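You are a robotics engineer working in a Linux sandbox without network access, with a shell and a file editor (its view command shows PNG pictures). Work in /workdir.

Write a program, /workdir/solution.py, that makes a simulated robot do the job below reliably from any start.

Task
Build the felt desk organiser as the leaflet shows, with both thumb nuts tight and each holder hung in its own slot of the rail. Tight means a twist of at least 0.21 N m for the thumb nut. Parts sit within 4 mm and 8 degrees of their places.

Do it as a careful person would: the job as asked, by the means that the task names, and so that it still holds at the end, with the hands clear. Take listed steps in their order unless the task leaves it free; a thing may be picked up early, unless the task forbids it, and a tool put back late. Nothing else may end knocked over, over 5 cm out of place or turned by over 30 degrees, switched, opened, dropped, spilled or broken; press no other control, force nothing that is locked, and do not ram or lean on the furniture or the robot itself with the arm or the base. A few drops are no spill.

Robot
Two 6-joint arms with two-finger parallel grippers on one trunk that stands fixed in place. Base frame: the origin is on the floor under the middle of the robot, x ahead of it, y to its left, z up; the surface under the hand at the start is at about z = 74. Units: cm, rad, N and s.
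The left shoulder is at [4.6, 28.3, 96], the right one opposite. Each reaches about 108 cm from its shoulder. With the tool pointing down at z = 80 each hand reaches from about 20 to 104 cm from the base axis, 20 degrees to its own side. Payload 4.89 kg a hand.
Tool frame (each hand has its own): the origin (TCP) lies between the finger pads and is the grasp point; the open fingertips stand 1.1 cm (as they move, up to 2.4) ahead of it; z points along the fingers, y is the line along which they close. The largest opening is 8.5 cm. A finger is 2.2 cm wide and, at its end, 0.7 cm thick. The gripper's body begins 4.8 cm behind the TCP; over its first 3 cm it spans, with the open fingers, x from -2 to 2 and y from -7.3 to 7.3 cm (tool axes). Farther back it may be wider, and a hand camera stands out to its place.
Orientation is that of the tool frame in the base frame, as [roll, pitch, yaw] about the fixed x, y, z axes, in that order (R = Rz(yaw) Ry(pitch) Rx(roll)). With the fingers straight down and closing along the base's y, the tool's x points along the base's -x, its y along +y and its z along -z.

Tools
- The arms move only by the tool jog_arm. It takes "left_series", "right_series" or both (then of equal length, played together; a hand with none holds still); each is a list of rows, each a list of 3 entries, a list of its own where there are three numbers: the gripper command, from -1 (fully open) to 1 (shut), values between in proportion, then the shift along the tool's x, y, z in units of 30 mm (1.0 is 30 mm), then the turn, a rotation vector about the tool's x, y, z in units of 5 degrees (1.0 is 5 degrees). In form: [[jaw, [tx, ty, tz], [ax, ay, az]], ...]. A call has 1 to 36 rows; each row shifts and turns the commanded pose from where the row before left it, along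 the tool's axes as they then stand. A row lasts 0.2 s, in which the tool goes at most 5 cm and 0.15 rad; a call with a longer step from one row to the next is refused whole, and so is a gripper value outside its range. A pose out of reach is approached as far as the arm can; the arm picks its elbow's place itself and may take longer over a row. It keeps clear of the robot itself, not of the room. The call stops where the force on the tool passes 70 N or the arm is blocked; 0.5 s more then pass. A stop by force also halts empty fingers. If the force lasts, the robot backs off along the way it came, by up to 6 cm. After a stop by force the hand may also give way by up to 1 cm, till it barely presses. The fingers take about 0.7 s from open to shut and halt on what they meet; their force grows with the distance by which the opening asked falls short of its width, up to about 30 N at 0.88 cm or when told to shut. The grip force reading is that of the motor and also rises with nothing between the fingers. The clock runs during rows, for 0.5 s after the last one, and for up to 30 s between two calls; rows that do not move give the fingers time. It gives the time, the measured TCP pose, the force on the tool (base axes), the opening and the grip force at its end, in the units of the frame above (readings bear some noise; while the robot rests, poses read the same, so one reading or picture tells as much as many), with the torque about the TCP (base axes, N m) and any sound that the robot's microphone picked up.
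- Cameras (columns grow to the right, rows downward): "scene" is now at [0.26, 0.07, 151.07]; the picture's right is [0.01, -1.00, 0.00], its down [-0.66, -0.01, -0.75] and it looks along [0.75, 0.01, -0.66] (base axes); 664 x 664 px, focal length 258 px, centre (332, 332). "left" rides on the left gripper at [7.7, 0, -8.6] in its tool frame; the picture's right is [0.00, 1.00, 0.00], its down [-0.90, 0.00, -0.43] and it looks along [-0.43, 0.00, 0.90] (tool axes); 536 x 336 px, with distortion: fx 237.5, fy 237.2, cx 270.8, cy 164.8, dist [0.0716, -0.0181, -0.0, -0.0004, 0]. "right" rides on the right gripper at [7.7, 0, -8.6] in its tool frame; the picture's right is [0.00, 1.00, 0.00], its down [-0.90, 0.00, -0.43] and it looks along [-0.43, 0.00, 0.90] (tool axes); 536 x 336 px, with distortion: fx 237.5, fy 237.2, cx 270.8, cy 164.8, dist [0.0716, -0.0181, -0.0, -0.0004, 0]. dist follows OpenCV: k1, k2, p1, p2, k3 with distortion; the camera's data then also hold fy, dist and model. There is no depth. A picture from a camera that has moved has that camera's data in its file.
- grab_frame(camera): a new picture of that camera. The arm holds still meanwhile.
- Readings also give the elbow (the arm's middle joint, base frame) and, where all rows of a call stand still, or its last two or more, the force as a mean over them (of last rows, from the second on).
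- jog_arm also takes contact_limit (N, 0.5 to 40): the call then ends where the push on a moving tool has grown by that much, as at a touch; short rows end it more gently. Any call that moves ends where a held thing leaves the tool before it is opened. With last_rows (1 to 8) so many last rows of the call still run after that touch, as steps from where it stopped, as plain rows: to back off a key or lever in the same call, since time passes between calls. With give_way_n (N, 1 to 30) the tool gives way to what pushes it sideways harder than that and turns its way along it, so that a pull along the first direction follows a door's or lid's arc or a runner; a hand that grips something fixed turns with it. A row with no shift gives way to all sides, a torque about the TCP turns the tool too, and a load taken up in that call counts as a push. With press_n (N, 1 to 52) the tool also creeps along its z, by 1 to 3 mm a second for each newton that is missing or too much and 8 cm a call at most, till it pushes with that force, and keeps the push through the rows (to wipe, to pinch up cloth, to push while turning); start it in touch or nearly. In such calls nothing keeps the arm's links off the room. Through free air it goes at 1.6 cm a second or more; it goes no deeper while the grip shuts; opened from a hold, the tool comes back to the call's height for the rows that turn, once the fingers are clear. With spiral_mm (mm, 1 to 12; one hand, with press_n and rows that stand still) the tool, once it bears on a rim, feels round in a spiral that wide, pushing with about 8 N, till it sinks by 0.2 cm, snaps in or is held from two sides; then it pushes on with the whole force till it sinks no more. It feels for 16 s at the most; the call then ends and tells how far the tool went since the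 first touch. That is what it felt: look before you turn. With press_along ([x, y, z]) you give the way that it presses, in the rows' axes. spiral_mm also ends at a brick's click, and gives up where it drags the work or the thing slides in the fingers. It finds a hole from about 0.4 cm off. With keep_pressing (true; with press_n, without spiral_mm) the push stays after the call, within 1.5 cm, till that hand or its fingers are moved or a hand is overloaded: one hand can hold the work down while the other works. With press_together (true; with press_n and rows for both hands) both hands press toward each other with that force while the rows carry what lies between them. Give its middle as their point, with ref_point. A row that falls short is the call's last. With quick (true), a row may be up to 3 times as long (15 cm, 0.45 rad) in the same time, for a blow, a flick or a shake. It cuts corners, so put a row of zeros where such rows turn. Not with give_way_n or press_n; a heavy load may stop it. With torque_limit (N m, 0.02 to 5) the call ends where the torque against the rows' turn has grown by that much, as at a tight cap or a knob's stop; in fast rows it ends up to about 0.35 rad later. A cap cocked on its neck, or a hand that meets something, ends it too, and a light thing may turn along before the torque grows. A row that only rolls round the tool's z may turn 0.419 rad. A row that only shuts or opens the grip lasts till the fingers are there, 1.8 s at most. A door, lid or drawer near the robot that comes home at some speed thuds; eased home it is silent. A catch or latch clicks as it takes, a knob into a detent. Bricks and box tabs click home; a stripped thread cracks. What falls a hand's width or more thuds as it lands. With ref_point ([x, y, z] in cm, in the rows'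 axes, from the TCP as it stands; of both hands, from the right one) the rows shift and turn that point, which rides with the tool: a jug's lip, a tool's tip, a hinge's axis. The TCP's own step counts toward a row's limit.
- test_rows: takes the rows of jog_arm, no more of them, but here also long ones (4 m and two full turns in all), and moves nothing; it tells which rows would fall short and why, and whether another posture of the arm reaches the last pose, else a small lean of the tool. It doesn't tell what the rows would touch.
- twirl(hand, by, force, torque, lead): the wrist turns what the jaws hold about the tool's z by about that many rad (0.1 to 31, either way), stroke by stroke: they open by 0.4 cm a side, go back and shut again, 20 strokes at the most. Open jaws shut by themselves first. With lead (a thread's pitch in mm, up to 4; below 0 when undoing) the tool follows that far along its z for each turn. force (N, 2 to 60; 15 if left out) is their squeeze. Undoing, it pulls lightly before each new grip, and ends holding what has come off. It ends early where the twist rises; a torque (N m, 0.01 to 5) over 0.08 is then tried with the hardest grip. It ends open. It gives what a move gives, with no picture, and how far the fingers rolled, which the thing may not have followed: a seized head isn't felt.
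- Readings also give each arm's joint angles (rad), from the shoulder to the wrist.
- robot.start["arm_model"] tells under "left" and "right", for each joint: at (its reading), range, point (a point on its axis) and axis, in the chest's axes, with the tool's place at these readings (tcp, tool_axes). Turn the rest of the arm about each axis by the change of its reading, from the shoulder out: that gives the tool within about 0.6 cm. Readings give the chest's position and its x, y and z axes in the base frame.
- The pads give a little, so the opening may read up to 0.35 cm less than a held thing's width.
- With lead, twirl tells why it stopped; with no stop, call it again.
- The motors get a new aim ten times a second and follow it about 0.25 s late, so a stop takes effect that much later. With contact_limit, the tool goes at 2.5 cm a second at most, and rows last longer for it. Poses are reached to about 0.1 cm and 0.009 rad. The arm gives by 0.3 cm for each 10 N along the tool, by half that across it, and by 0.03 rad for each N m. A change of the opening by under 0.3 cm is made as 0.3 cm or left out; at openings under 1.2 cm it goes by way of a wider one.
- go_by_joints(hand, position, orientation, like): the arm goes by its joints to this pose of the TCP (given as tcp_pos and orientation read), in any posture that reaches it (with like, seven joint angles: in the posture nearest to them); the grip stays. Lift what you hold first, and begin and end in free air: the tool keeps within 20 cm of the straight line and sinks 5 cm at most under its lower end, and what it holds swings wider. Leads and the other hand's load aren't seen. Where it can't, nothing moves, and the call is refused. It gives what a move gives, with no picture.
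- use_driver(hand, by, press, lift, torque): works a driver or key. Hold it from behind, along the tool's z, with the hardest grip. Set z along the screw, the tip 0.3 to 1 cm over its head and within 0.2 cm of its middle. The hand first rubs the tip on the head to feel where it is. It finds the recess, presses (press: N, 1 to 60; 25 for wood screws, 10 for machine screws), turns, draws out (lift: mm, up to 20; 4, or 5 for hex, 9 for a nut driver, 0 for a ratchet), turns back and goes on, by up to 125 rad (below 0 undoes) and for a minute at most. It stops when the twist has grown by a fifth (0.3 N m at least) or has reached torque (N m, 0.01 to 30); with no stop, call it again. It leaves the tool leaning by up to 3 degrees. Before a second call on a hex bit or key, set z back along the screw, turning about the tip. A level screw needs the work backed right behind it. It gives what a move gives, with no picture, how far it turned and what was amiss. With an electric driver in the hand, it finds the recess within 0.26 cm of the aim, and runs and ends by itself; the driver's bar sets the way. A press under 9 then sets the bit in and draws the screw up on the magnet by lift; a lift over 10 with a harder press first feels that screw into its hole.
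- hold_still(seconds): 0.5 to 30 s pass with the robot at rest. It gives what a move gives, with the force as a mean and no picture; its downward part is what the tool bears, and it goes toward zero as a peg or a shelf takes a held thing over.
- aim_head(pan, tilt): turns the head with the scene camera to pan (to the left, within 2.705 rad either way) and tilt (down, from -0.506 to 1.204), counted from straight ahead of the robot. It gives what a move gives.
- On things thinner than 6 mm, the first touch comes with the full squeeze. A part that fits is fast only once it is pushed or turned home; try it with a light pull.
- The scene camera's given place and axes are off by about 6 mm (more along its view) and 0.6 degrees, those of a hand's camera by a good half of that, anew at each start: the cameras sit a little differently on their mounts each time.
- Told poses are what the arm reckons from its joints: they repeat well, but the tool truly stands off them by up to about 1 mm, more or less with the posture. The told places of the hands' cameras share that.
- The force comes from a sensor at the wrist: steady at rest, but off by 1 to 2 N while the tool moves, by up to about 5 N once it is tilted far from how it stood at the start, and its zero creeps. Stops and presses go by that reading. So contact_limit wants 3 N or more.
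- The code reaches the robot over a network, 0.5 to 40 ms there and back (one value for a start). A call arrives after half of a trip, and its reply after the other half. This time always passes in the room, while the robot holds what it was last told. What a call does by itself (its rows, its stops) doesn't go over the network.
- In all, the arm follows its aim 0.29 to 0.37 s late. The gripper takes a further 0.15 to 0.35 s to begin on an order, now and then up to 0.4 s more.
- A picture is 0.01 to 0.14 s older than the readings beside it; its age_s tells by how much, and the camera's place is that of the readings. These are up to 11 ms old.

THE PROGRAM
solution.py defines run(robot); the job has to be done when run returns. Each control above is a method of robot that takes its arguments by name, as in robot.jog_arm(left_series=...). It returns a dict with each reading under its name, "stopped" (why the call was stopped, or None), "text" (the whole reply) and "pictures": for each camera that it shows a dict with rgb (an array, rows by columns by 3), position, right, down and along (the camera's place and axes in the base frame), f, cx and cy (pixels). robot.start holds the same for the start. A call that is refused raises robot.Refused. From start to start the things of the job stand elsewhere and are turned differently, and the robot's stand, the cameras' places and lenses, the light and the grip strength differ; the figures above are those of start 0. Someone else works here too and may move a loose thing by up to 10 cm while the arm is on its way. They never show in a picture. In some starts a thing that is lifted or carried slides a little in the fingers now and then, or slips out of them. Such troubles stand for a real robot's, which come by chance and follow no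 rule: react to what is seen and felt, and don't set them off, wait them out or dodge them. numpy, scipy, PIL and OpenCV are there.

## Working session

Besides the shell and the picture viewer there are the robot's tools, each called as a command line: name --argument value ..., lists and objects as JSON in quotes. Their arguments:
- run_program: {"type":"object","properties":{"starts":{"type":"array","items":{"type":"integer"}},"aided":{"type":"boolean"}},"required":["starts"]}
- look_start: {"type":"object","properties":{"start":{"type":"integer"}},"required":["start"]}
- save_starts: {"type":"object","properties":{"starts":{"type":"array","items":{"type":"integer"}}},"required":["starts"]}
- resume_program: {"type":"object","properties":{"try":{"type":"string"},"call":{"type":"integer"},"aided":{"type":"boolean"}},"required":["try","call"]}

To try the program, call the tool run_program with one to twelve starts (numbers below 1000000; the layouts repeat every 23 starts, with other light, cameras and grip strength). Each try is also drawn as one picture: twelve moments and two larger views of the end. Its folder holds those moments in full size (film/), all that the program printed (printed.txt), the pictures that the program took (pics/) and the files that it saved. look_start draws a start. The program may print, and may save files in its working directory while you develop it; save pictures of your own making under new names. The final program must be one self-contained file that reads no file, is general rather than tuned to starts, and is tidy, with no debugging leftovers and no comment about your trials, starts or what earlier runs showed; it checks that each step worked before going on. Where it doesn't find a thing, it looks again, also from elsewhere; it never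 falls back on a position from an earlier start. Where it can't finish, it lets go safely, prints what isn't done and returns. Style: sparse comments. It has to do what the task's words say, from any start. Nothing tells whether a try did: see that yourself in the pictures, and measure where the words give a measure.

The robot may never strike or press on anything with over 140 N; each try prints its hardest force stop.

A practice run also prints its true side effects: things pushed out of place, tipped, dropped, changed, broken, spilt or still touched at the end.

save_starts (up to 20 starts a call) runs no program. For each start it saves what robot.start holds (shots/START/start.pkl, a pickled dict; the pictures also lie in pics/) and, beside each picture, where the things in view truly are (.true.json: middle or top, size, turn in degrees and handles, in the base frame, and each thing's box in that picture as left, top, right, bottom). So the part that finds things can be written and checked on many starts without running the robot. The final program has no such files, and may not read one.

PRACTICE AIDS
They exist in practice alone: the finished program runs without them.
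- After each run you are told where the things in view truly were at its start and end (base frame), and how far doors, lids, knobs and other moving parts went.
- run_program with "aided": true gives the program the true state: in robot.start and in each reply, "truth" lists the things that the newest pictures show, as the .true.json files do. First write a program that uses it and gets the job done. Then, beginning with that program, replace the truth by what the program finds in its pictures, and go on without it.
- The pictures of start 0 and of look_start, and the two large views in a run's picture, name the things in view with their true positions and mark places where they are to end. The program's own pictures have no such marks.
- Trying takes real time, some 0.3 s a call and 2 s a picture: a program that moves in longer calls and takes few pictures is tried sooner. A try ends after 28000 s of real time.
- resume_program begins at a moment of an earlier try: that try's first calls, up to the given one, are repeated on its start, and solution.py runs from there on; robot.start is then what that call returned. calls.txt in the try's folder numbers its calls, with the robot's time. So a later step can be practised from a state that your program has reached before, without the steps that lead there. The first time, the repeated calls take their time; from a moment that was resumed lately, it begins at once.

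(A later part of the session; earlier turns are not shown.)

```bash
cd /workdir; cat dev/src/d_motion.py dev/src/e_looking.py
```

```text
# Moving

CAMERA = pose((7.69, 0, -8.62), np.array([[0, 1, 0], [-0.9028, 0, -0.4301], [-0.4301, 0, 0.9028]]).T)
TOP = Solids.boxes([(40, 140, -150, 150, TABLE - 10, TABLE)])
LINKS = np.array([[0, 0, 6, 4.2], [0, 0, 6, 4.2], [0, 0, 7, 4.4], [0, 0, 19.6, 5.2]])
REACH = 80.6


class Trouble(Exception):
    """A step did not work; it may be tried again."""


class NoWay(Trouble):
    """Nothing was moved, for want of a clear path or a grasp."""


class Lost(Trouble):
    """A part is not where it was believed to be."""

    def __init__(self, part, how):
        super().__init__(f"the {part.name} {how}")
        part.lost = True


class Arm:
    def __init__(self, name):
        self.name, self.side = name, 1 if name == "left" else -1
        self.shoulder = np.array([6.0, 42.0 * self.side, 96.0])
        self.home = pose((50, 42 * self.side, 110), DOWN)
        self.camera, self.T, self.width, self.asked = Camera(), None, 8.5, 8.5
        self.part = self.hold = self.span = None

    def joints(self, T):
        """The arm's plane (radial, normal), the middle wrist axis, and the wrist's root from the shoulder."""
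        wrist = T[..., :3, 3] - 24.22 * T[..., :3, 2] - self.shoulder
        span = np.maximum(np.hypot(wrist[..., 0], wrist[..., 1]), 13.4)
        heading = np.arctan2(wrist[..., 1], wrist[..., 0]) + self.side * np.arcsin(13.36 / span)
        radial = np.stack([np.cos(heading), np.sin(heading), 0 * heading], -1)
        normal = np.cross(Z, radial)
        axis = np.cross(T[..., :3, 2], normal)
        return radial, normal, axis, wrist - 9.98 * unit(axis)

    def posture(self, T):
        """How far the arm is stretched, the roll of its last joint, and whether it can take the pose."""
        radial, _, axis, root = self.joints(T)
        stretch = np.hypot(dot(root, radial), root[..., 2])
        roll = np.arctan2(dot(T[..., :3, 1], axis), -dot(T[..., :3, 0], axis))
        return stretch, roll, (stretch < REACH) & (dot(root, radial) > 15) & (abs(roll) < 2.97) & (dot(axis, axis) > 0.1)

    def links(self, T):
        radial, normal, axis, root = self.joints(T)
        axis, out = unit(axis), dot(root, radial)
        stretch = np.clip(np.hypot(out, root[..., 2]), 5, 81.6)
        rise = np.arctan2(root[..., 2], out) + np.arccos((42.5 ** 2 + stretch ** 2 - 39.2 ** 2) / (85 * stretch))
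        elbow = 42.5 * (np.cos(rise)[..., None] * radial + np.sin(rise)[..., None] * Z) - 0.7 * self.side * normal
        end = root + 12.66 * self.side * normal
        parts = [(T[..., :3, 3] - 20 * T[..., :3, 2] - self.shoulder, T[..., :3, 2], axis),
                 (root + 4 * axis, axis, normal), (root + 7 * self.side * normal, normal, axis),
                 ((end + elbow) / 2, unit(end - elbow), normal)]
        return Solids(np.stack([pose(self.shoulder + p, np.stack([x, np.cross(z, x), z], -1))
                                for p, z, x in parts], -3), LINKS)

    def solids(self, T=None, loaded=True):
        T = self.T if T is None else T
        solids = self.links(T) + hand_solids(self.width).at(T)
        return solids + self.part.shape.solids.at(T @ self.hold) if self.part and loaded else solids

    def can_follow(self, path):
        _, roll, ok = self.posture(path)
        return ok[1:].all() and abs(np.diff(roll)).max() < 1

    def swing(self, A, B, long_way, bulge):
        """A path from A to B that turns about the vertical and keeps within reach."""
        x, y, z, w = Rotation.from_matrix(B[:3, :3] @ A[:3, :3].T).as_quat()
        yaw = (2 * np.arctan2(z, w) + np.pi) % (2 * np.pi) - np.pi
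        yaw -= long_way * np.sign(yaw) * 2 * np.pi
        lean = rotvec(rot(-yaw * Z) @ B[:3, :3] @ A[:3, :3].T)
        t = np.linspace(0, 1, 4 + int((apart(A, B)[0] + 2 * norm(bulge)) / 1.6 + 12 * (abs(yaw) + norm(lean))))[:, None]
        path = pose(A[:3, 3] * (1 - t) + B[:3, 3] * t + np.sin(np.pi * t) * bulge,
                    rot(t * yaw * Z) @ rot(t * lean) @ A[:3, :3])
        path[1:-1] = self.pulled_in(path[1:-1], max(REACH - 1.5, *self.posture(np.array([A, B]))[0]))
        return path

    def pulled_in(self, T, limit=REACH - 0.7):
        for _ in range(3):
            T = pose(-self.joints(T)[0] * np.maximum(self.posture(T)[0] - limit, 0)[..., None]) @ T
        return T

    def route(self, goal, obstacles):
        """Legs of a clear path to the goal: up, across and down."""
        start_gap, goal_gap = self.solids(np.array([self.T, goal])).gap(obstacles)
        rises, known = (0, 3, 6, 10, 15, 21, 28), {}

        def upright(T, rise, gap):
            if (id(T), rise) not in known:
                path = straight(T, self.pulled_in(pose(rise * Z) @ T) if rise else T)
                clear = self.can_follow(path) and self.solids(path).gap(obstacles).min() > min(gap - 0.12, 0.8)
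                known[id(T), rise] = path if clear or not rise else None
            return known[id(T), rise]

        bulges = np.array([(0, 0, 0), (-10, 0, 0), (-20, 0, 0), (-12, 14, 0), (-12, -14, 0), (-32, 0, 0)])
        choices = sorted(product(rises, rises, (0, 1), bulges),
                         key=lambda c: c[0] + c[1] + 25 * c[2] + 1.2 * norm(c[3]))
        detours = [(*RNG.choice(rises[:6], 2), RNG.random() < 0.2, RNG.normal((0, 0, 3), (12, 12, 4))) for _ in range(900)]
        for margin, (first, last, long_way, bulge) in [*product((1.8, 0.7), choices), *product((0.7,), detours)]:
            up, down = upright(self.T, first, start_gap), upright(goal, last, goal_gap)
            if up is None or down is None:
                continue
            path = self.swing(up[-1], down[-1], long_way, bulge)
            if not self.can_follow(path) or self.solids(path[::5]).gap(obstacles).min() < min(start_gap, goal_gap, 0.5):
                continue
            steps = np.arange(len(path))
            needed = np.minimum(margin, np.minimum(start_gap - 0.05 + 0.3 * steps + first,
                                                   goal_gap - 0.05 + 0.3 * steps[::-1] + last))
            if (self.solids(path).gap(obstacles) > needed).all():
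                return [leg for leg, needed in ((up, first), (path, True), (down[::-1], last)) if needed]
        return None

    def rows(self, legs, pace):
        """Rows for jog_arm along the legs, each leg eased at both ends; pace is in cm a row."""
        poses = [self.T[None]]
        for leg in legs:
            leg = np.concatenate([poses[-1][-1:], leg[1:]])
            distance, angle = apart(leg[:-1], leg[1:])
            done = np.r_[0, np.cumsum(np.maximum(distance / pace, angle / min(7.5, 2.5 * pace)) + 1e-6)]
            t = np.linspace(0, 1, int(1.4 * done[-1]) + 2)[1:]
            at = np.interp((t - 0.4 * np.sin(2 * np.pi * t) / (2 * np.pi)) * done[-1], done, np.arange(len(leg)))
            i = np.minimum(at.astype(int), len(leg) - 2)
            poses.append(between(leg[i], leg[i + 1], at - i))
        return self.rows_through(np.concatenate(poses))

    def rows_through(self, poses):
        steps = inv(poses[:-1]) @ poses[1:]
        return [[1 - self.asked / 4.25, (T[:3, 3] / 3).tolist(), (np.degrees(rotvec(T)) / 5).tolist()] for T in steps]


class Workbench:
    """The robot and what it believes about the things on the table."""

    def __init__(self, robot):
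        self.robot = robot
        self.left, self.right = self.arms = Arm("left"), Arm("right")
        self.parts = {name: Thing(name, shape) for name, shape in SHAPES.items()}
        self.base = self.parts["base"]
        self.fixtures = []
        self.read(robot.start)

    def other(self, arm):
        return self.right if arm is self.left else self.left

    def things(self, *but):
        """Everything with a known pose; what is mounted counts as part of the base."""
        return [t for t in self.fixtures + list(self.parts.values())
                if not t.lost and t not in but and t not in self.base.mounted]

    def holder(self, part):
        return next((arm for arm in self.arms if arm.part is part), None)

    def obstacles(self, arm, *but):
        return TOP + solids_of(self.things(arm.part, *but)) + self.other(arm).solids(loaded=False)

    def read(self, reply):
        self.reply = reply
        for arm in self.arms:
            R = Rotation.from_euler("xyz", reply[arm.name + "_orientation"]).as_matrix()
            arm.T, arm.width = pose(reply[arm.name + "_tcp_pos"], R), reply[arm.name + "_opening"]
            if arm.part:
                arm.part.T = arm.T @ arm.hold
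        for arm in self.arms:
            if arm.part and arm.width < arm.asked + 0.07:
                part, arm.part = arm.part, None
                raise Lost(part, f"slipped out of the {arm.name} hand")
        return reply

    def jog(self, series, **limits):
        """Plays the rows of one or both arms, and tells why they were stopped."""
        for i in range(0, max(map(len, series.values())), 36):
            rows = {arm.name + "_series": rows[i:i + 36] for arm, rows in series.items()}
            stopped = self.read(self.robot.jog_arm(**rows, **limits))["stopped"]
            if stopped:
                return stopped
        return None

    def glide(self, arm, goal, pace=1.5, **limits):
        return self.jog({arm: arm.rows([straight(arm.T, goal)], pace)}, **limits)

    def jaws(self, arm, width):
        arm.asked = float(np.clip(width, 0, 8.5))
        self.jog({arm: arm.rows_through(np.array([arm.T, arm.T]))})

    def travel(self, arm, goal):
        for _ in range(3):
            distance, angle = apart(arm.T, goal)
            if distance < 0.4 and angle < 1:
                return
            legs = arm.route(goal, self.obstacles(arm))
            if legs is None and apart(self.other(arm).T, self.other(arm).home)[0] > 3 and not self.other(arm).part:
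                self.withdraw(self.other(arm))
                legs = arm.route(goal, self.obstacles(arm))
            if legs is None and not arm.part and goal is not arm.home:
                self.withdraw(arm)
                legs = arm.route(goal, self.obstacles(arm))
            if legs is None:
                raise NoWay(f"no clear way for the {arm.name} arm")
            stopped = self.jog({arm: arm.rows(legs, 3.2 if arm.part else 4.4)})
            if stopped:
                raise Trouble(f"the {arm.name} arm was stopped: {stopped}")
        if apart(arm.T, goal)[0] > 1:
            raise Trouble(f"the {arm.name} arm fell short")

    def withdraw(self, arm):
        self.travel(arm, arm.home)


# Looking

OVERVIEW = [(62, 5, 113, 10, 10), (80, 2, 113, 0, 12), (82, 28, 112, -15, 3), (86, 30, 112, -135, 4),
            (84, 36, 110, -85, 8), (62, 30, 113, -5, 8)]
UNSEEN = fixture_shape([(58, 135, -90, 70, TABLE, TABLE + 20)])
IN_FINGERS = np.array([0.4, 0.06, 0.4, 0.006, 0.04, 0.006])
SETTLED = np.array([0.3, 0.3, 0.03, 0.002, 0.002, 0.01])
PLAUSIBLE = 0.36


def insight(cameras, edge_sets, blockers):
    """How well each camera pose would tell where the edge sets are, relative to each other."""
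    doubt = np.zeros((len(cameras), 3, 3))
    for edges in edge_sets:
        edges = edges[::1 + len(edges) // 150]
        for i, T in enumerate(cameras):
            rays = edges[:, :3] - T[:3, 3]
            x, y, z = (rays @ T[:3, :3]).T
            ok = (z > 5) & (abs(x) < z) & (y > -0.62 * z) & (y < np.where(abs(x) < 0.2 * z, 0.4, 0.1) * z)
            if ok.any():
                ok[ok] = ~blockers.hide(edges[ok, :3], T[:3, 3])
            across = np.cross(edges[ok, 3:6], unit(rays[ok]))
            distance = norm(rays[ok], axis=1).mean() if ok.any() else 99
            doubt[i] += (EYE + 12 * inv(across.T @ across + 0.01 * EYE)) * distance ** 2
    way = unit(edge_sets[0][:, :3].mean(0) - cameras[:, :3, 3])
    return inv(doubt + 3e4 * way[:, :, None] * way[:, None])


class Lookout(Workbench):
    """Finds the things and keeps their poses up to date."""

    table = bare = None

    def shoot(self, arm):
        picture = self.robot.grab_frame(camera=arm.name)["pictures"][arm.name]
        return Shot(picture, arm.camera, hand_solids(arm.width)[:-1].at(arm.T) + self.other(arm).solids(loaded=False))

    def look_from(self, arm, tools):
        shots = []
        for T in tools:
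            if arm.asked < 8 and (arm.links(arm.T) + hand_solids(8.5).at(arm.T)).gap(self.obstacles(arm)) > 1:
                self.jaws(arm, 8.5)
            try:
                self.travel(arm, T)
            except NoWay:
                continue
            shots.append(self.shoot(arm))
        return shots

    def viewpoints(self, arm, edge_sets, count, distances=(19, 26), keep_out=Solids.boxes([])):
        """Tool poses from which the arm's camera best shows the edge sets."""
        target = edge_sets[0][:, :3].mean(0)
        heading, dip, distance, roll = np.array(list(product(range(0, 360, 20), (12, 28, 45, 62, 80), distances,
                                                             (0, 180)))).T
        R = about(Z, heading) @ about(Y, dip - 64.5) @ DOWN @ CAMERA[:3, :3] @ about(Z, roll)
        cameras = pose(target - R[:, :, 2] * distance[:, None], R @ about(X, -9))
        tools = cameras @ inv(CAMERA)
        stretch, roll, ok = arm.posture(tools)
        ok &= (stretch < REACH - 1) & (abs(roll) < 2.7) & (tools[:, 2, 2] < -0.3)
        ok[ok] = (arm.links(tools[ok]) + hand_solids(8.5).at(tools[ok])).gap(self.obstacles(arm) + keep_out) > 2.2
        cameras, tools, chosen = cameras[ok], tools[ok], []
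        gain = insight(cameras, edge_sets, solids_of(self.things()) + self.other(arm).solids(loaded=False))
        known, last = 1e-5 * EYE, arm.T
        for left in range(min(count, len(tools)), 0, -1):
            distance, angle = apart(tools, last)
            doubt = np.einsum("nii,i->n", inv(known + gain + 2e-4 * (left > 1) * EYE), (1, 1, 0.4))
            best = np.argmin(doubt * (1 + distance / 250 + angle / 500))
            known, last = known + gain[best], tools[best]
            gain[apart(tools, last)[0] < 6] = 0
            chosen.append(last)
        return chosen

    def close_ups(self, edges, count=2, distances=(19, 26)):
        """Shots of some edges by the free arm that is nearest to them, or else by the other."""
        shots = []
        for arm in sorted(self.arms, key=lambda a: norm(a.shoulder - edges[:, :3].mean(0))):
            if not arm.part and len(shots) < count:
                if not self.other(arm).part:
                    self.withdraw(self.other(arm))
                shots += self.look_from(arm, self.viewpoints(arm, [edges], count - len(shots), distances))
        return shots

    def overview(self):
        shots = []
        for arm in self.arms:
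            tools = []
            for x, y, z, heading, tilt in OVERVIEW:
                R = about(Z, heading * arm.side) @ about(Y, -tilt) @ DOWN
                tools.append(arm.pulled_in(pose((x, arm.side * (y + 4) - 4, z) - R @ CAMERA[:3, 3], R)))
            self.withdraw(self.other(arm))
            shots += self.look_from(arm, tools)
        return shots

    def others(self, *but):
        return solids_of(self.things(*but))

    def calibrate(self, shots):
        found = [part for part in self.parts.values() if not part.lost]
        adjust(found, [doubt_of(part) for part in found], shots, solids_of(self.fixtures), (5, 4, 3, 2, 2), True, True)

    def survey(self):
        """Finds every part, the fixtures and the bare places of the table."""
        self.fixtures = [Thing("unseen", UNSEEN, pose())]
        shots = self.overview()
        space = Space(shots)
        self.table = space.table
        self.fixtures = [Thing("leaflet", LEAFLET, T) for T in space.leaflets()]
        plain = [p for p in self.parts.values() if p is self.base or p.shape.colour in HUES]
        for group in (plain, [p for p in self.parts.values() if p not in plain]):
            for part in group:
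                value, part.T = search(part.shape, space, self.things())
                part.lost = value < 0.2
            self.calibrate(shots)
            for part in group:
                if not part.lost:
                    part.T = polish(part.shape, [part.T], shots, self.others(part))[1]
            self.calibrate(shots)
            space = Space(shots, self.table)
        for part in self.parts.values():
            part.shots = [] if part.lost else best_shots(part, shots)
            if part.lost or merit(part, part.shots, self.others(part)) < SURE and not self.confirm(part):
                self.locate(part, shots)
        self.note_fixtures(space)

    def note_fixtures(self, space):
        """Adds the holders that the posts and panels stand in, and whatever else is not bare table."""
        first, second, panel = (self.parts[name] for name in ("first post", "second post", "narrow panel"))
        if min(first.lowest(), second.lowest()) > TABLE + 1:
            a, b = first.T[:2, 3], second.T[:2, 3]
            T = pose((*(a + b) / 2, TABLE), rot(np.arctan2(*(b - a)[::-1]) * Z))
            self.fixtures.append(Thing("peg holder", PEG_HOLDER, T))
        if panel.lowest() > TABLE + 0.3:
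            T = pose((*panel.centre()[:2], TABLE), rot(np.arctan2(*panel.T[1::-1, 0]) * Z))
            self.fixtures.append(Thing("slotted holder", SLOTTED_HOLDER, T))
        known = np.zeros(self.table.shape, np.uint8)
        for corners in solids_of(self.things()).corners():
            cv2.fillConvexPoly(known, cv2.convexHull(np.int32((corners[:, 1::-1] - CORNER[1::-1]) / CELL + 0.5)), 1)
        seen = space.seen.reshape(CELLS)[..., 0] > 2
        odd = (space.ground("wood") < 0.2) & seen & ~np.bool_(cv2.dilate(known, np.ones((11, 11))))
        odd = cv2.morphologyEx(odd * cv2.erode(self.table, np.ones((7, 7))), cv2.MORPH_OPEN, np.ones((3, 3)))
        for outline in cv2.findContours(odd, cv2.RETR_EXTERNAL, cv2.CHAIN_APPROX_SIMPLE)[0]:
            middle, (a, b), angle = cv2.minAreaRect(np.float32(outline[..., ::-1] * CELL + CORNER[:2]))
            if middle[0] < 104:
                shape = fixture_shape([(-a / 2 - 0.3, a / 2 + 0.3, -b / 2 - 0.3, b / 2 + 0.3, 0, 2.5)])
                self.fixtures.append(Thing("stranger", shape, pose((*middle, TABLE), about(Z, angle))))
        self.bare = cv2.distanceTransform(np.uint8(self.table * seen), cv2.DIST_L2, 5) * CELL

    def room(self, points):
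        """How far points are from the table's edge."""
        cells = np.clip(((points[..., :2] - CORNER[:2]) / CELL).round().astype(int), 0, CELLS[:2] - 1)
        return self.bare[cells[..., 0], cells[..., 1]]

    def confirm(self, part, leaning=False):
        """Looks closely at where the part is thought to be, and tells whether it is there."""
        shots = self.close_ups(part.edges(), 2, (19, 26) if part.shape.radius < 10 else (24, 31))
        if not shots:
            return False
        part.shots = shots + part.shots
        part.T = polish(part.shape, [part.T], best_shots(part, part.shots, 4) + shots, self.others(part), leaning)[1]
        return merit(part, shots, self.others(part)) > 0.48

    def locate(self, part, shots=()):
        """Looks for a part around its last place, then over the whole table."""
        shots, tried = list(shots), []
        for wide in (False, True, True):
            part.lost = True
            if wide:
                shots += self.overview()
            elif not shots:
                around = ring(*part.centre()[:2], TABLE + 2, 9, 40)
                shots += self.close_ups(np.vstack([around, line(around[0, :3], around[0, :3] + 3 * Z)]), 4, (32,))
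            space = Space(shots, self.table)
            for leaning in (False, True):
                part.lost = True
                value, T = search(part.shape, space, self.things(), leaning)
                if value > PLAUSIBLE and is_new(part.shape, T, tried, 0.5, 8):
                    tried.append(T)
                    part.T, part.lost = T, False
                    part.shots = best_shots(part, shots)
                    if self.confirm(part, leaning):
                        return
        raise Lost(part, "was not found")

    def refit(self, part, shots, with_base=False, doubt=None):
        """Corrects the pose of a part that is about where it is believed to be; tells whether it was seen."""
        arm, others, shape = self.holder(part), self.others(part), part.shape
        spread = np.eye(6)
        if arm:
            R, doubt = arm.T[:3, :3], IN_FINGERS
            spread = block_diag(R, R)
            spread[:3, 3:] = np.cross(R.T, part.centre() - place(arm.T, 1.5 * Z)).T
        elif doubt is None:
            doubt = np.minimum(doubt_of(part), (0.15, 0.15, 0.06, *[0.1 / max(shape.radius, 5)] * 3))
        best = 0.0, part.T
        for looseness, count in ((1, 1), (3, 12)):
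            for i in range(count):
                trial = Thing("", shape, nudged(part.T, spread @ (doubt * RNG.normal(size=6) * (i > 0) * 2), part.centre()))
                adjust([trial], [spread @ np.diag((doubt * looseness) ** 2) @ spread.T], shots, others,
                       (7, 5, 3, 2, 2), careful=True)
                value = support(trial, shots, others)[0] - 0.02 * looseness
                best = max(best, (value, trial.T), key=lambda option: option[0])
            if best[0] > 0.66:
                break
        self.seen = best[0]
        if best[0] < PLAUSIBLE:
            return False
        part.T = best[1]
        if with_base:
            adjust([part, self.base], [spread @ np.diag(doubt ** 2) @ spread.T, SETTLED], shots,
                   self.others(part, self.base), (4, 3, 2, 1.5, 1.5), shake=True, careful=True)
        if arm:
            arm.hold = inv(arm.T) @ part.T
        return True
```

```bash
cd /workdir; cat dev/src/f_handling.py
```

```text
# Handling

NEVER, BACK, SPARE = np.inf, 5.0, 0.8
MEETING = np.array([58.0, 0.0, 100.0])


def strain(arm, tools):
    stretch, roll, ok = arm.posture(tools)
    cost = 2.5 * (1 + tools[..., 2, 2]) + 1.5 * ramp(stretch, REACH - 3, REACH) + ramp(abs(roll), 2.5, 2.97)
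    return np.where(ok & (tools[..., 2, 2] < 0.3), cost, NEVER)


def effort(arm, grasps, way, obstacles, cost=0.0):
    """For each grasp, how awkward it is to take the part along a way and to reach or leave it at the way's end."""
    tools = way[:, None] @ grasps.T
    tools = np.concatenate([tools, tools[-1:] @ pose(-BACK * Z)])
    cost = cost + strain(arm, tools).max(0)
    which = np.flatnonzero(cost < NEVER)
    if len(which):
        low = grasps.hands(which, SPARE).at(tools[-2, which]).lowest() < TABLE + 0.1
        cost[which[low]], which = NEVER, which[~low]
    if len(which):
        hands = grasps.hands(which, SPARE).at(tools[:, which])
        gap = np.minimum(hands.gap(obstacles, 1.0), arm.links(tools[:, which]).gap(obstacles + TOP, 2.0) - 1).min(0)
        cost[which] += np.where(gap > -0.3, 2.5 * ramp(gap, 1.0, 0.1) ** 2 + 24 * ramp(gap, 0.15, -0.3), NEVER)
    return cost


def lowered(T, height=3.0):
    return pose(np.outer((height, 0), Z)) @ T


class Plan:
    """Finds how to get a part to one of some goals: at once, by setting it down, or from hand to hand."""

    def __init__(self, bench, part, ways, allowed=None, keep_out=None):
        self.bench, self.part, self.arms, self.ways = bench, part, bench.arms, ways
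        self.obstacles, grasps, holder = bench.others(part), part.shape.grasps, bench.holder(part)
        if holder:
            grasps = Grasps([(grasps.T, grasps.width, grasps.poor), (inv(holder.hold)[None], [holder.span], [0.0])])
            self.start = np.full((2, len(grasps.T)), NEVER)
            self.start[self.arms.index(holder), -1] = 0
        else:
            self.start = np.array([effort(arm, grasps, lowered(part.T), self.obstacles) for arm in self.arms])
        self.grasps, self.keep_out = grasps, keep_out
        barred = np.where(allowed(grasps.T), 0, NEVER) if allowed else 0
        self.ends = np.array([[effort(arm, grasps, way, keep_out or self.obstacles, barred) for way in ways]
                              for arm in self.arms])
        self.holding = np.tile(grasps.poor, (2, 1))
        if holder:
            self.holding[self.arms.index(bench.other(holder)), -1] = NEVER
        self.cost, self.step = self.best_step(must_rest=keep_out is not None)

    def best_step(self, must_rest):
        """The cost of the best plan and its first step: arm, grasp, what to do, and where."""
        finish = self.ends.min(1) + self.holding
        total = self.start + finish
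        a, g = np.unravel_index(total.argmin(), total.shape)
        best = NEVER if must_rest else total[a, g], (self.arms[a], g, "mount", self.ends[a, :, g].argmin())
        if best[0] < 8.5 or self.start.min() == NEVER:
            return best
        best = min(best, self.by_table(finish, must_rest), key=lambda option: option[0])
        if best[0] > 14 and not must_rest:
            best = min(best, self.by_hand(finish), key=lambda option: option[0])
        return best

    def resting_places(self):
        shape, bench = self.part.shape, self.bench
        spots = np.c_[np.mgrid[63:92:1.5, -50:46:1.5].reshape(2, -1).T, np.full(20 * 64, TABLE)]
        crowd = self.obstacles + self.keep_out if self.keep_out else self.obstacles
        space = Solids.boxes([(0, 0, 0, 0, 0, 12)]).at(pose(spots)).gap(crowd, 9.0)
        worth = np.minimum(space, 1.5 * bench.room(spots)) - 0.03 * norm(spots - self.part.centre(), axis=1)
        left, right = (arm.posture(pose(spots + 5 * Z, DOWN))[0] < REACH - 3 for arm in self.arms)
        places, turns = [], about(Z, np.arange(0, 360, 30 if shape.radius < 10 else 15))
        for zone in (left & right, left, right) * 2 + (left & right,):
            spot = spots[np.where(zone, worth, -NEVER).argmax()]
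            worth[norm(spots - spot, axis=1) < 8] = -NEVER
            places.append(pose(spot, turns)[:, None] @ shape.rests)
        kinds = np.tile(np.arange(len(shape.rests)), sum(map(len, places)))
        places = np.concatenate(places).reshape(-1, 4, 4)
        ok = (shape.solids.at(places).gap(crowd) > 1.5) & (bench.room(carry(places, shape.corners)).min(1) > 1.5)
        return places[ok], kinds[ok]

    def by_table(self, finish, must_rest):
        places, kinds = self.resting_places()
        if not len(places):
            return NEVER, None
        grasps, shape = self.grasps, self.part.shape
        above = grasps.hands(slice(None), SPARE).at(shape.rests[:, None] @ grasps.T).lowest() > 0.1
        j, g = np.nonzero(above[kinds])
        at = np.full((2, len(places), len(grasps.T)), NEVER, np.float32)
        at[:, j, g] = [strain(arm, places[j] @ grasps.T[g]) for arm in self.arms]
        fee = 3 + 0.3 * (place(places, shape.weight_at)[:, 2] - TABLE) + 0.01 * apart(places, self.part.T)[0]
        crowd = self.obstacles + self.keep_out if must_rest else self.obstacles
        checked = set()
        while len(checked) < 150:
            stages, onward = [], finish
            for _ in range(3):
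                later = fee + (at + onward[:, None]).min((0, 2))
                stages.append((onward, later))
                onward = np.minimum(finish, self.holding + (at + later[:, None]).min(1))
            via = at + later[:, None]
            total = self.start + self.holding + via.min(1)
            a, g = np.unravel_index(total.argmin(), total.shape)
            if total[a, g] == NEVER:
                break
            chain = [via[a, :, g].argmin()]
            for (onward, _), (_, later) in zip(stages[::-1], stages[-2::-1]):
                b, h = np.unravel_index((at[:, chain[-1]] + onward).argmin(), onward.shape)
                if onward[b, h] < finish[b, h]:
                    chain.append((at[b, :, h] + later).argmin())
            if checked.issuperset(chain):
                return total[a, g], (self.arms[a], g, "set down", places[chain[0]])
            for j in set(chain) - checked:
                at[:, j] = [effort(arm, grasps, lowered(places[j]), crowd) for arm in self.arms]
                checked.add(j)
        return NEVER, None

    def by_hand(self, finish):
        grasps, shape, best = self.grasps, self.part.shape, (NEVER, None)
        R = Rotation.random(500, random_state=RNG).as_matrix()
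        meetings = pose(MEETING - R @ shape.middle, R)
        for a, (giver, taker) in enumerate((self.arms, self.arms[::-1])):
            before, after = self.start[a] + self.holding[a], finish[1 - a]
            gs, hs = (i[cost[i] < NEVER] for cost in (before, after)
                      for i in [np.argsort(cost + RNG.uniform(0, 1.5, len(cost)))[:70]])
            if not len(gs) or not len(hs):
                continue
            hands = grasps.hands(hs, SPARE).at(grasps.T[hs] @ pose(np.outer((0, -2.5, -BACK), Z))[:, None])
            gaps = np.array([hands.gap(hand_solids(grasps.width[g], SPARE).at(grasps.T[g]), 1.0).min(0) for g in gs])
            pairs = before[gs, None] + after[hs] + np.where(gaps > 0.2, 2.5 * ramp(gaps, 1.0, 0.2), NEVER)
            give, take = meetings[:, None] @ grasps.T[gs], meetings[:, None] @ grasps.T[hs]
            total = 4 + pairs + 0.5 * (strain(giver, give)[:, :, None] + strain(taker, take)[:, None])
            for index in np.argsort(total, axis=None)[:3000:6]:
                m, g, h = np.unravel_index(index, total.shape)
                if total[m, g, h] >= best[0]:
                    break
                busy = giver.links(give[m, g]) + hand_solids(grasps.width[gs[g]]).at(give[m, g])
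                tools = take[m, h] @ pose(np.outer((0, -10), Z))
                reaching = taker.links(tools) + hand_solids(8.5)[-3:].at(tools)
                room = self.obstacles + TOP
                if strain(taker, tools).max() < NEVER and min(reaching.gap(busy + room).min(), busy.gap(room)) > 2:
                    best = total[m, g, h], (giver, gs[g], "hand over", (meetings[m], hs[h]))
        return best


class Handler(Lookout):
    """Takes, sets down and hands over parts."""

    def settle(self, arm, goal, within=0.05):
        for _ in range(4):
            distance, angle = apart(arm.T, goal)
            if distance < within and angle < 4 * within:
                return
            stopped = self.glide(arm, goal, 0.6, contact_limit=8)
            if stopped:
                raise Trouble(f"the {arm.name} hand met something: {stopped}")

    def take(self, arm, part, grasp, width):
        giver = self.holder(part)
        if not giver:
            self.withdraw(self.other(arm))
        obstacles, near = self.obstacles(arm), self.obstacles(arm, part)
        tools = part.T @ grasp @ pose(np.outer((10, 8, 6.5, BACK), -Z))
        gaps = (arm.links(tools) + hand_solids(width, SPARE).at(tools)).gap(obstacles)
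        self.travel(arm, tools[np.argmax(arm.posture(tools)[2] * np.minimum(gaps, 1.0))])
        way = straight(arm.T, part.T @ grasp)
        gaps = np.array([hand_solids(width, spare).at(way).gap(near[1:]).min() for spare in (3, 2, 1.4, SPARE)])
        self.jaws(arm, width + (3, 2, 1.4, SPARE)[np.argmax(np.minimum(gaps, 0.5))])
        self.inspect(arm, part)
        self.glide(arm, part.T @ grasp @ pose(-min(BACK, apart(arm.T, part.T @ grasp)[0]) * Z))
        stopped = self.glide(arm, part.T @ grasp, 0.6, contact_limit=6)
        before = part.T
        if stopped or not self.refit(part, [self.shoot(arm)]) or apart(before, part.T, part.shape.middle)[0] > 0.7:
            self.back_off(arm)
            raise (Trouble if giver else partial(Lost, part))("was not where the fingers came down")
        self.settle(arm, part.T @ grasp, 0.12)
        self.jaws(arm, width - (0.85 if part.shape.radius > 7 else 0.5))
        if not width - 0.45 < arm.width < width + 0.25:
            self.jaws(arm, width + SPARE)
            self.back_off(arm)
            raise (Trouble if giver else partial(Lost, part))("was not gripped as planned")
        if giver:
            self.let_go(giver)
        arm.part, arm.hold, arm.span, part.shots = part, inv(grasp), width, []

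    def inspect(self, arm, part):
        """Checks from just above the part that it is there and is not lying some other way round."""
        shot = self.shoot(arm)
        if not self.refit(part, [shot]) and not self.holder(part):
            raise Lost(part, "is not where it was")
        if part.shots:
            shots, others = best_shots(part, part.shots, 4) + [shot, shot], self.others(part)
            doubt = doubt_of(part)
            value, T = polish(part.shape, [part.T], shots, others, doubt is FREE)
            if is_new(part.shape, T, [part.T], 1.5, 20) and value > best_fit(part.shape, [part.T], shots, others)[0][0]:
                part.T, part.shots = T, part.shots + [shot]
                raise Trouble(f"the {part.name} lies another way round")

    def back_off(self, arm):
        goal = arm.T @ pose(-BACK * Z)
        self.glide(arm, goal if arm.posture(goal)[2] else arm.pulled_in(goal), 1.0)

    def let_go(self, arm):
        arm.part = None
        self.jaws(arm, arm.span + SPARE)
        self.back_off(arm)

    def lift(self, arm):
        """Draws the held part clear of its surroundings, straight up if that is free."""
        obstacles, heights = self.obstacles(arm), np.arange(0, 24, 0.5)
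        aside = about(Z, np.arange(0, 360, 30)) @ X
        best = None
        for way in [Z, -arm.T[:3, 2], *unit(aside + Z), *unit(aside + 0.2 * Z)]:
            path = pose(np.outer(heights, way)) @ arm.T
            gaps = np.where(arm.posture(path)[2], arm.solids(path).gap(obstacles), -NEVER)
            end = np.argmax((gaps > 1.2) | (np.roll(gaps, -1) == -NEVER))
            if end == 0 and gaps[0] > 1.2:
                return
            worth = min(gaps[:end + 1].min() - min(gaps[0], 0) + 0.3, 0) + min(gaps[end] - 0.3, 0)
            if best is None or worth > best[0]:
                best = worth, path[end]
        stopped = self.glide(arm, best[1], 0.8, contact_limit=18)
        if stopped:
            raise Trouble(f"the {arm.part.name} did not come free: {stopped}")

    def set_down(self, arm, T):
        part = arm.part
        self.travel(arm, pose(2 * Z) @ T @ inv(arm.hold))
        self.refit(part, [self.shoot(arm)])
        self.glide(arm, pose(0.6 * Z) @ T @ inv(arm.hold), 0.6, contact_limit=4)
        self.glide(arm, pose(-0.3 * Z) @ T @ inv(arm.hold), 0.12, contact_limit=4)
        part.T = at_height(part.shape, levelled(part.shape, part.T)[0], 0)
        self.let_go(arm)

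    def advance(self, plan):
        """Does the plan's first step, short of mounting; returns the arm if the part is now ready for that."""
        if plan.cost == NEVER:
            raise NoWay(f"no way to handle the {plan.part.name}")
        (arm, g, action, where), part, grasps = plan.step, plan.part, plan.grasps
        if not arm.part:
            self.take(arm, part, grasps.T[g], grasps.width[g])
        if action == "mount":
            return arm
        self.lift(arm)
        if action == "set down":
            self.set_down(arm, where)
        else:
            self.withdraw(self.other(arm))
            self.travel(arm, where[0] @ inv(arm.hold))
            self.take(self.other(arm), part, grasps.T[where[1]], grasps.width[where[1]])
        return None
```

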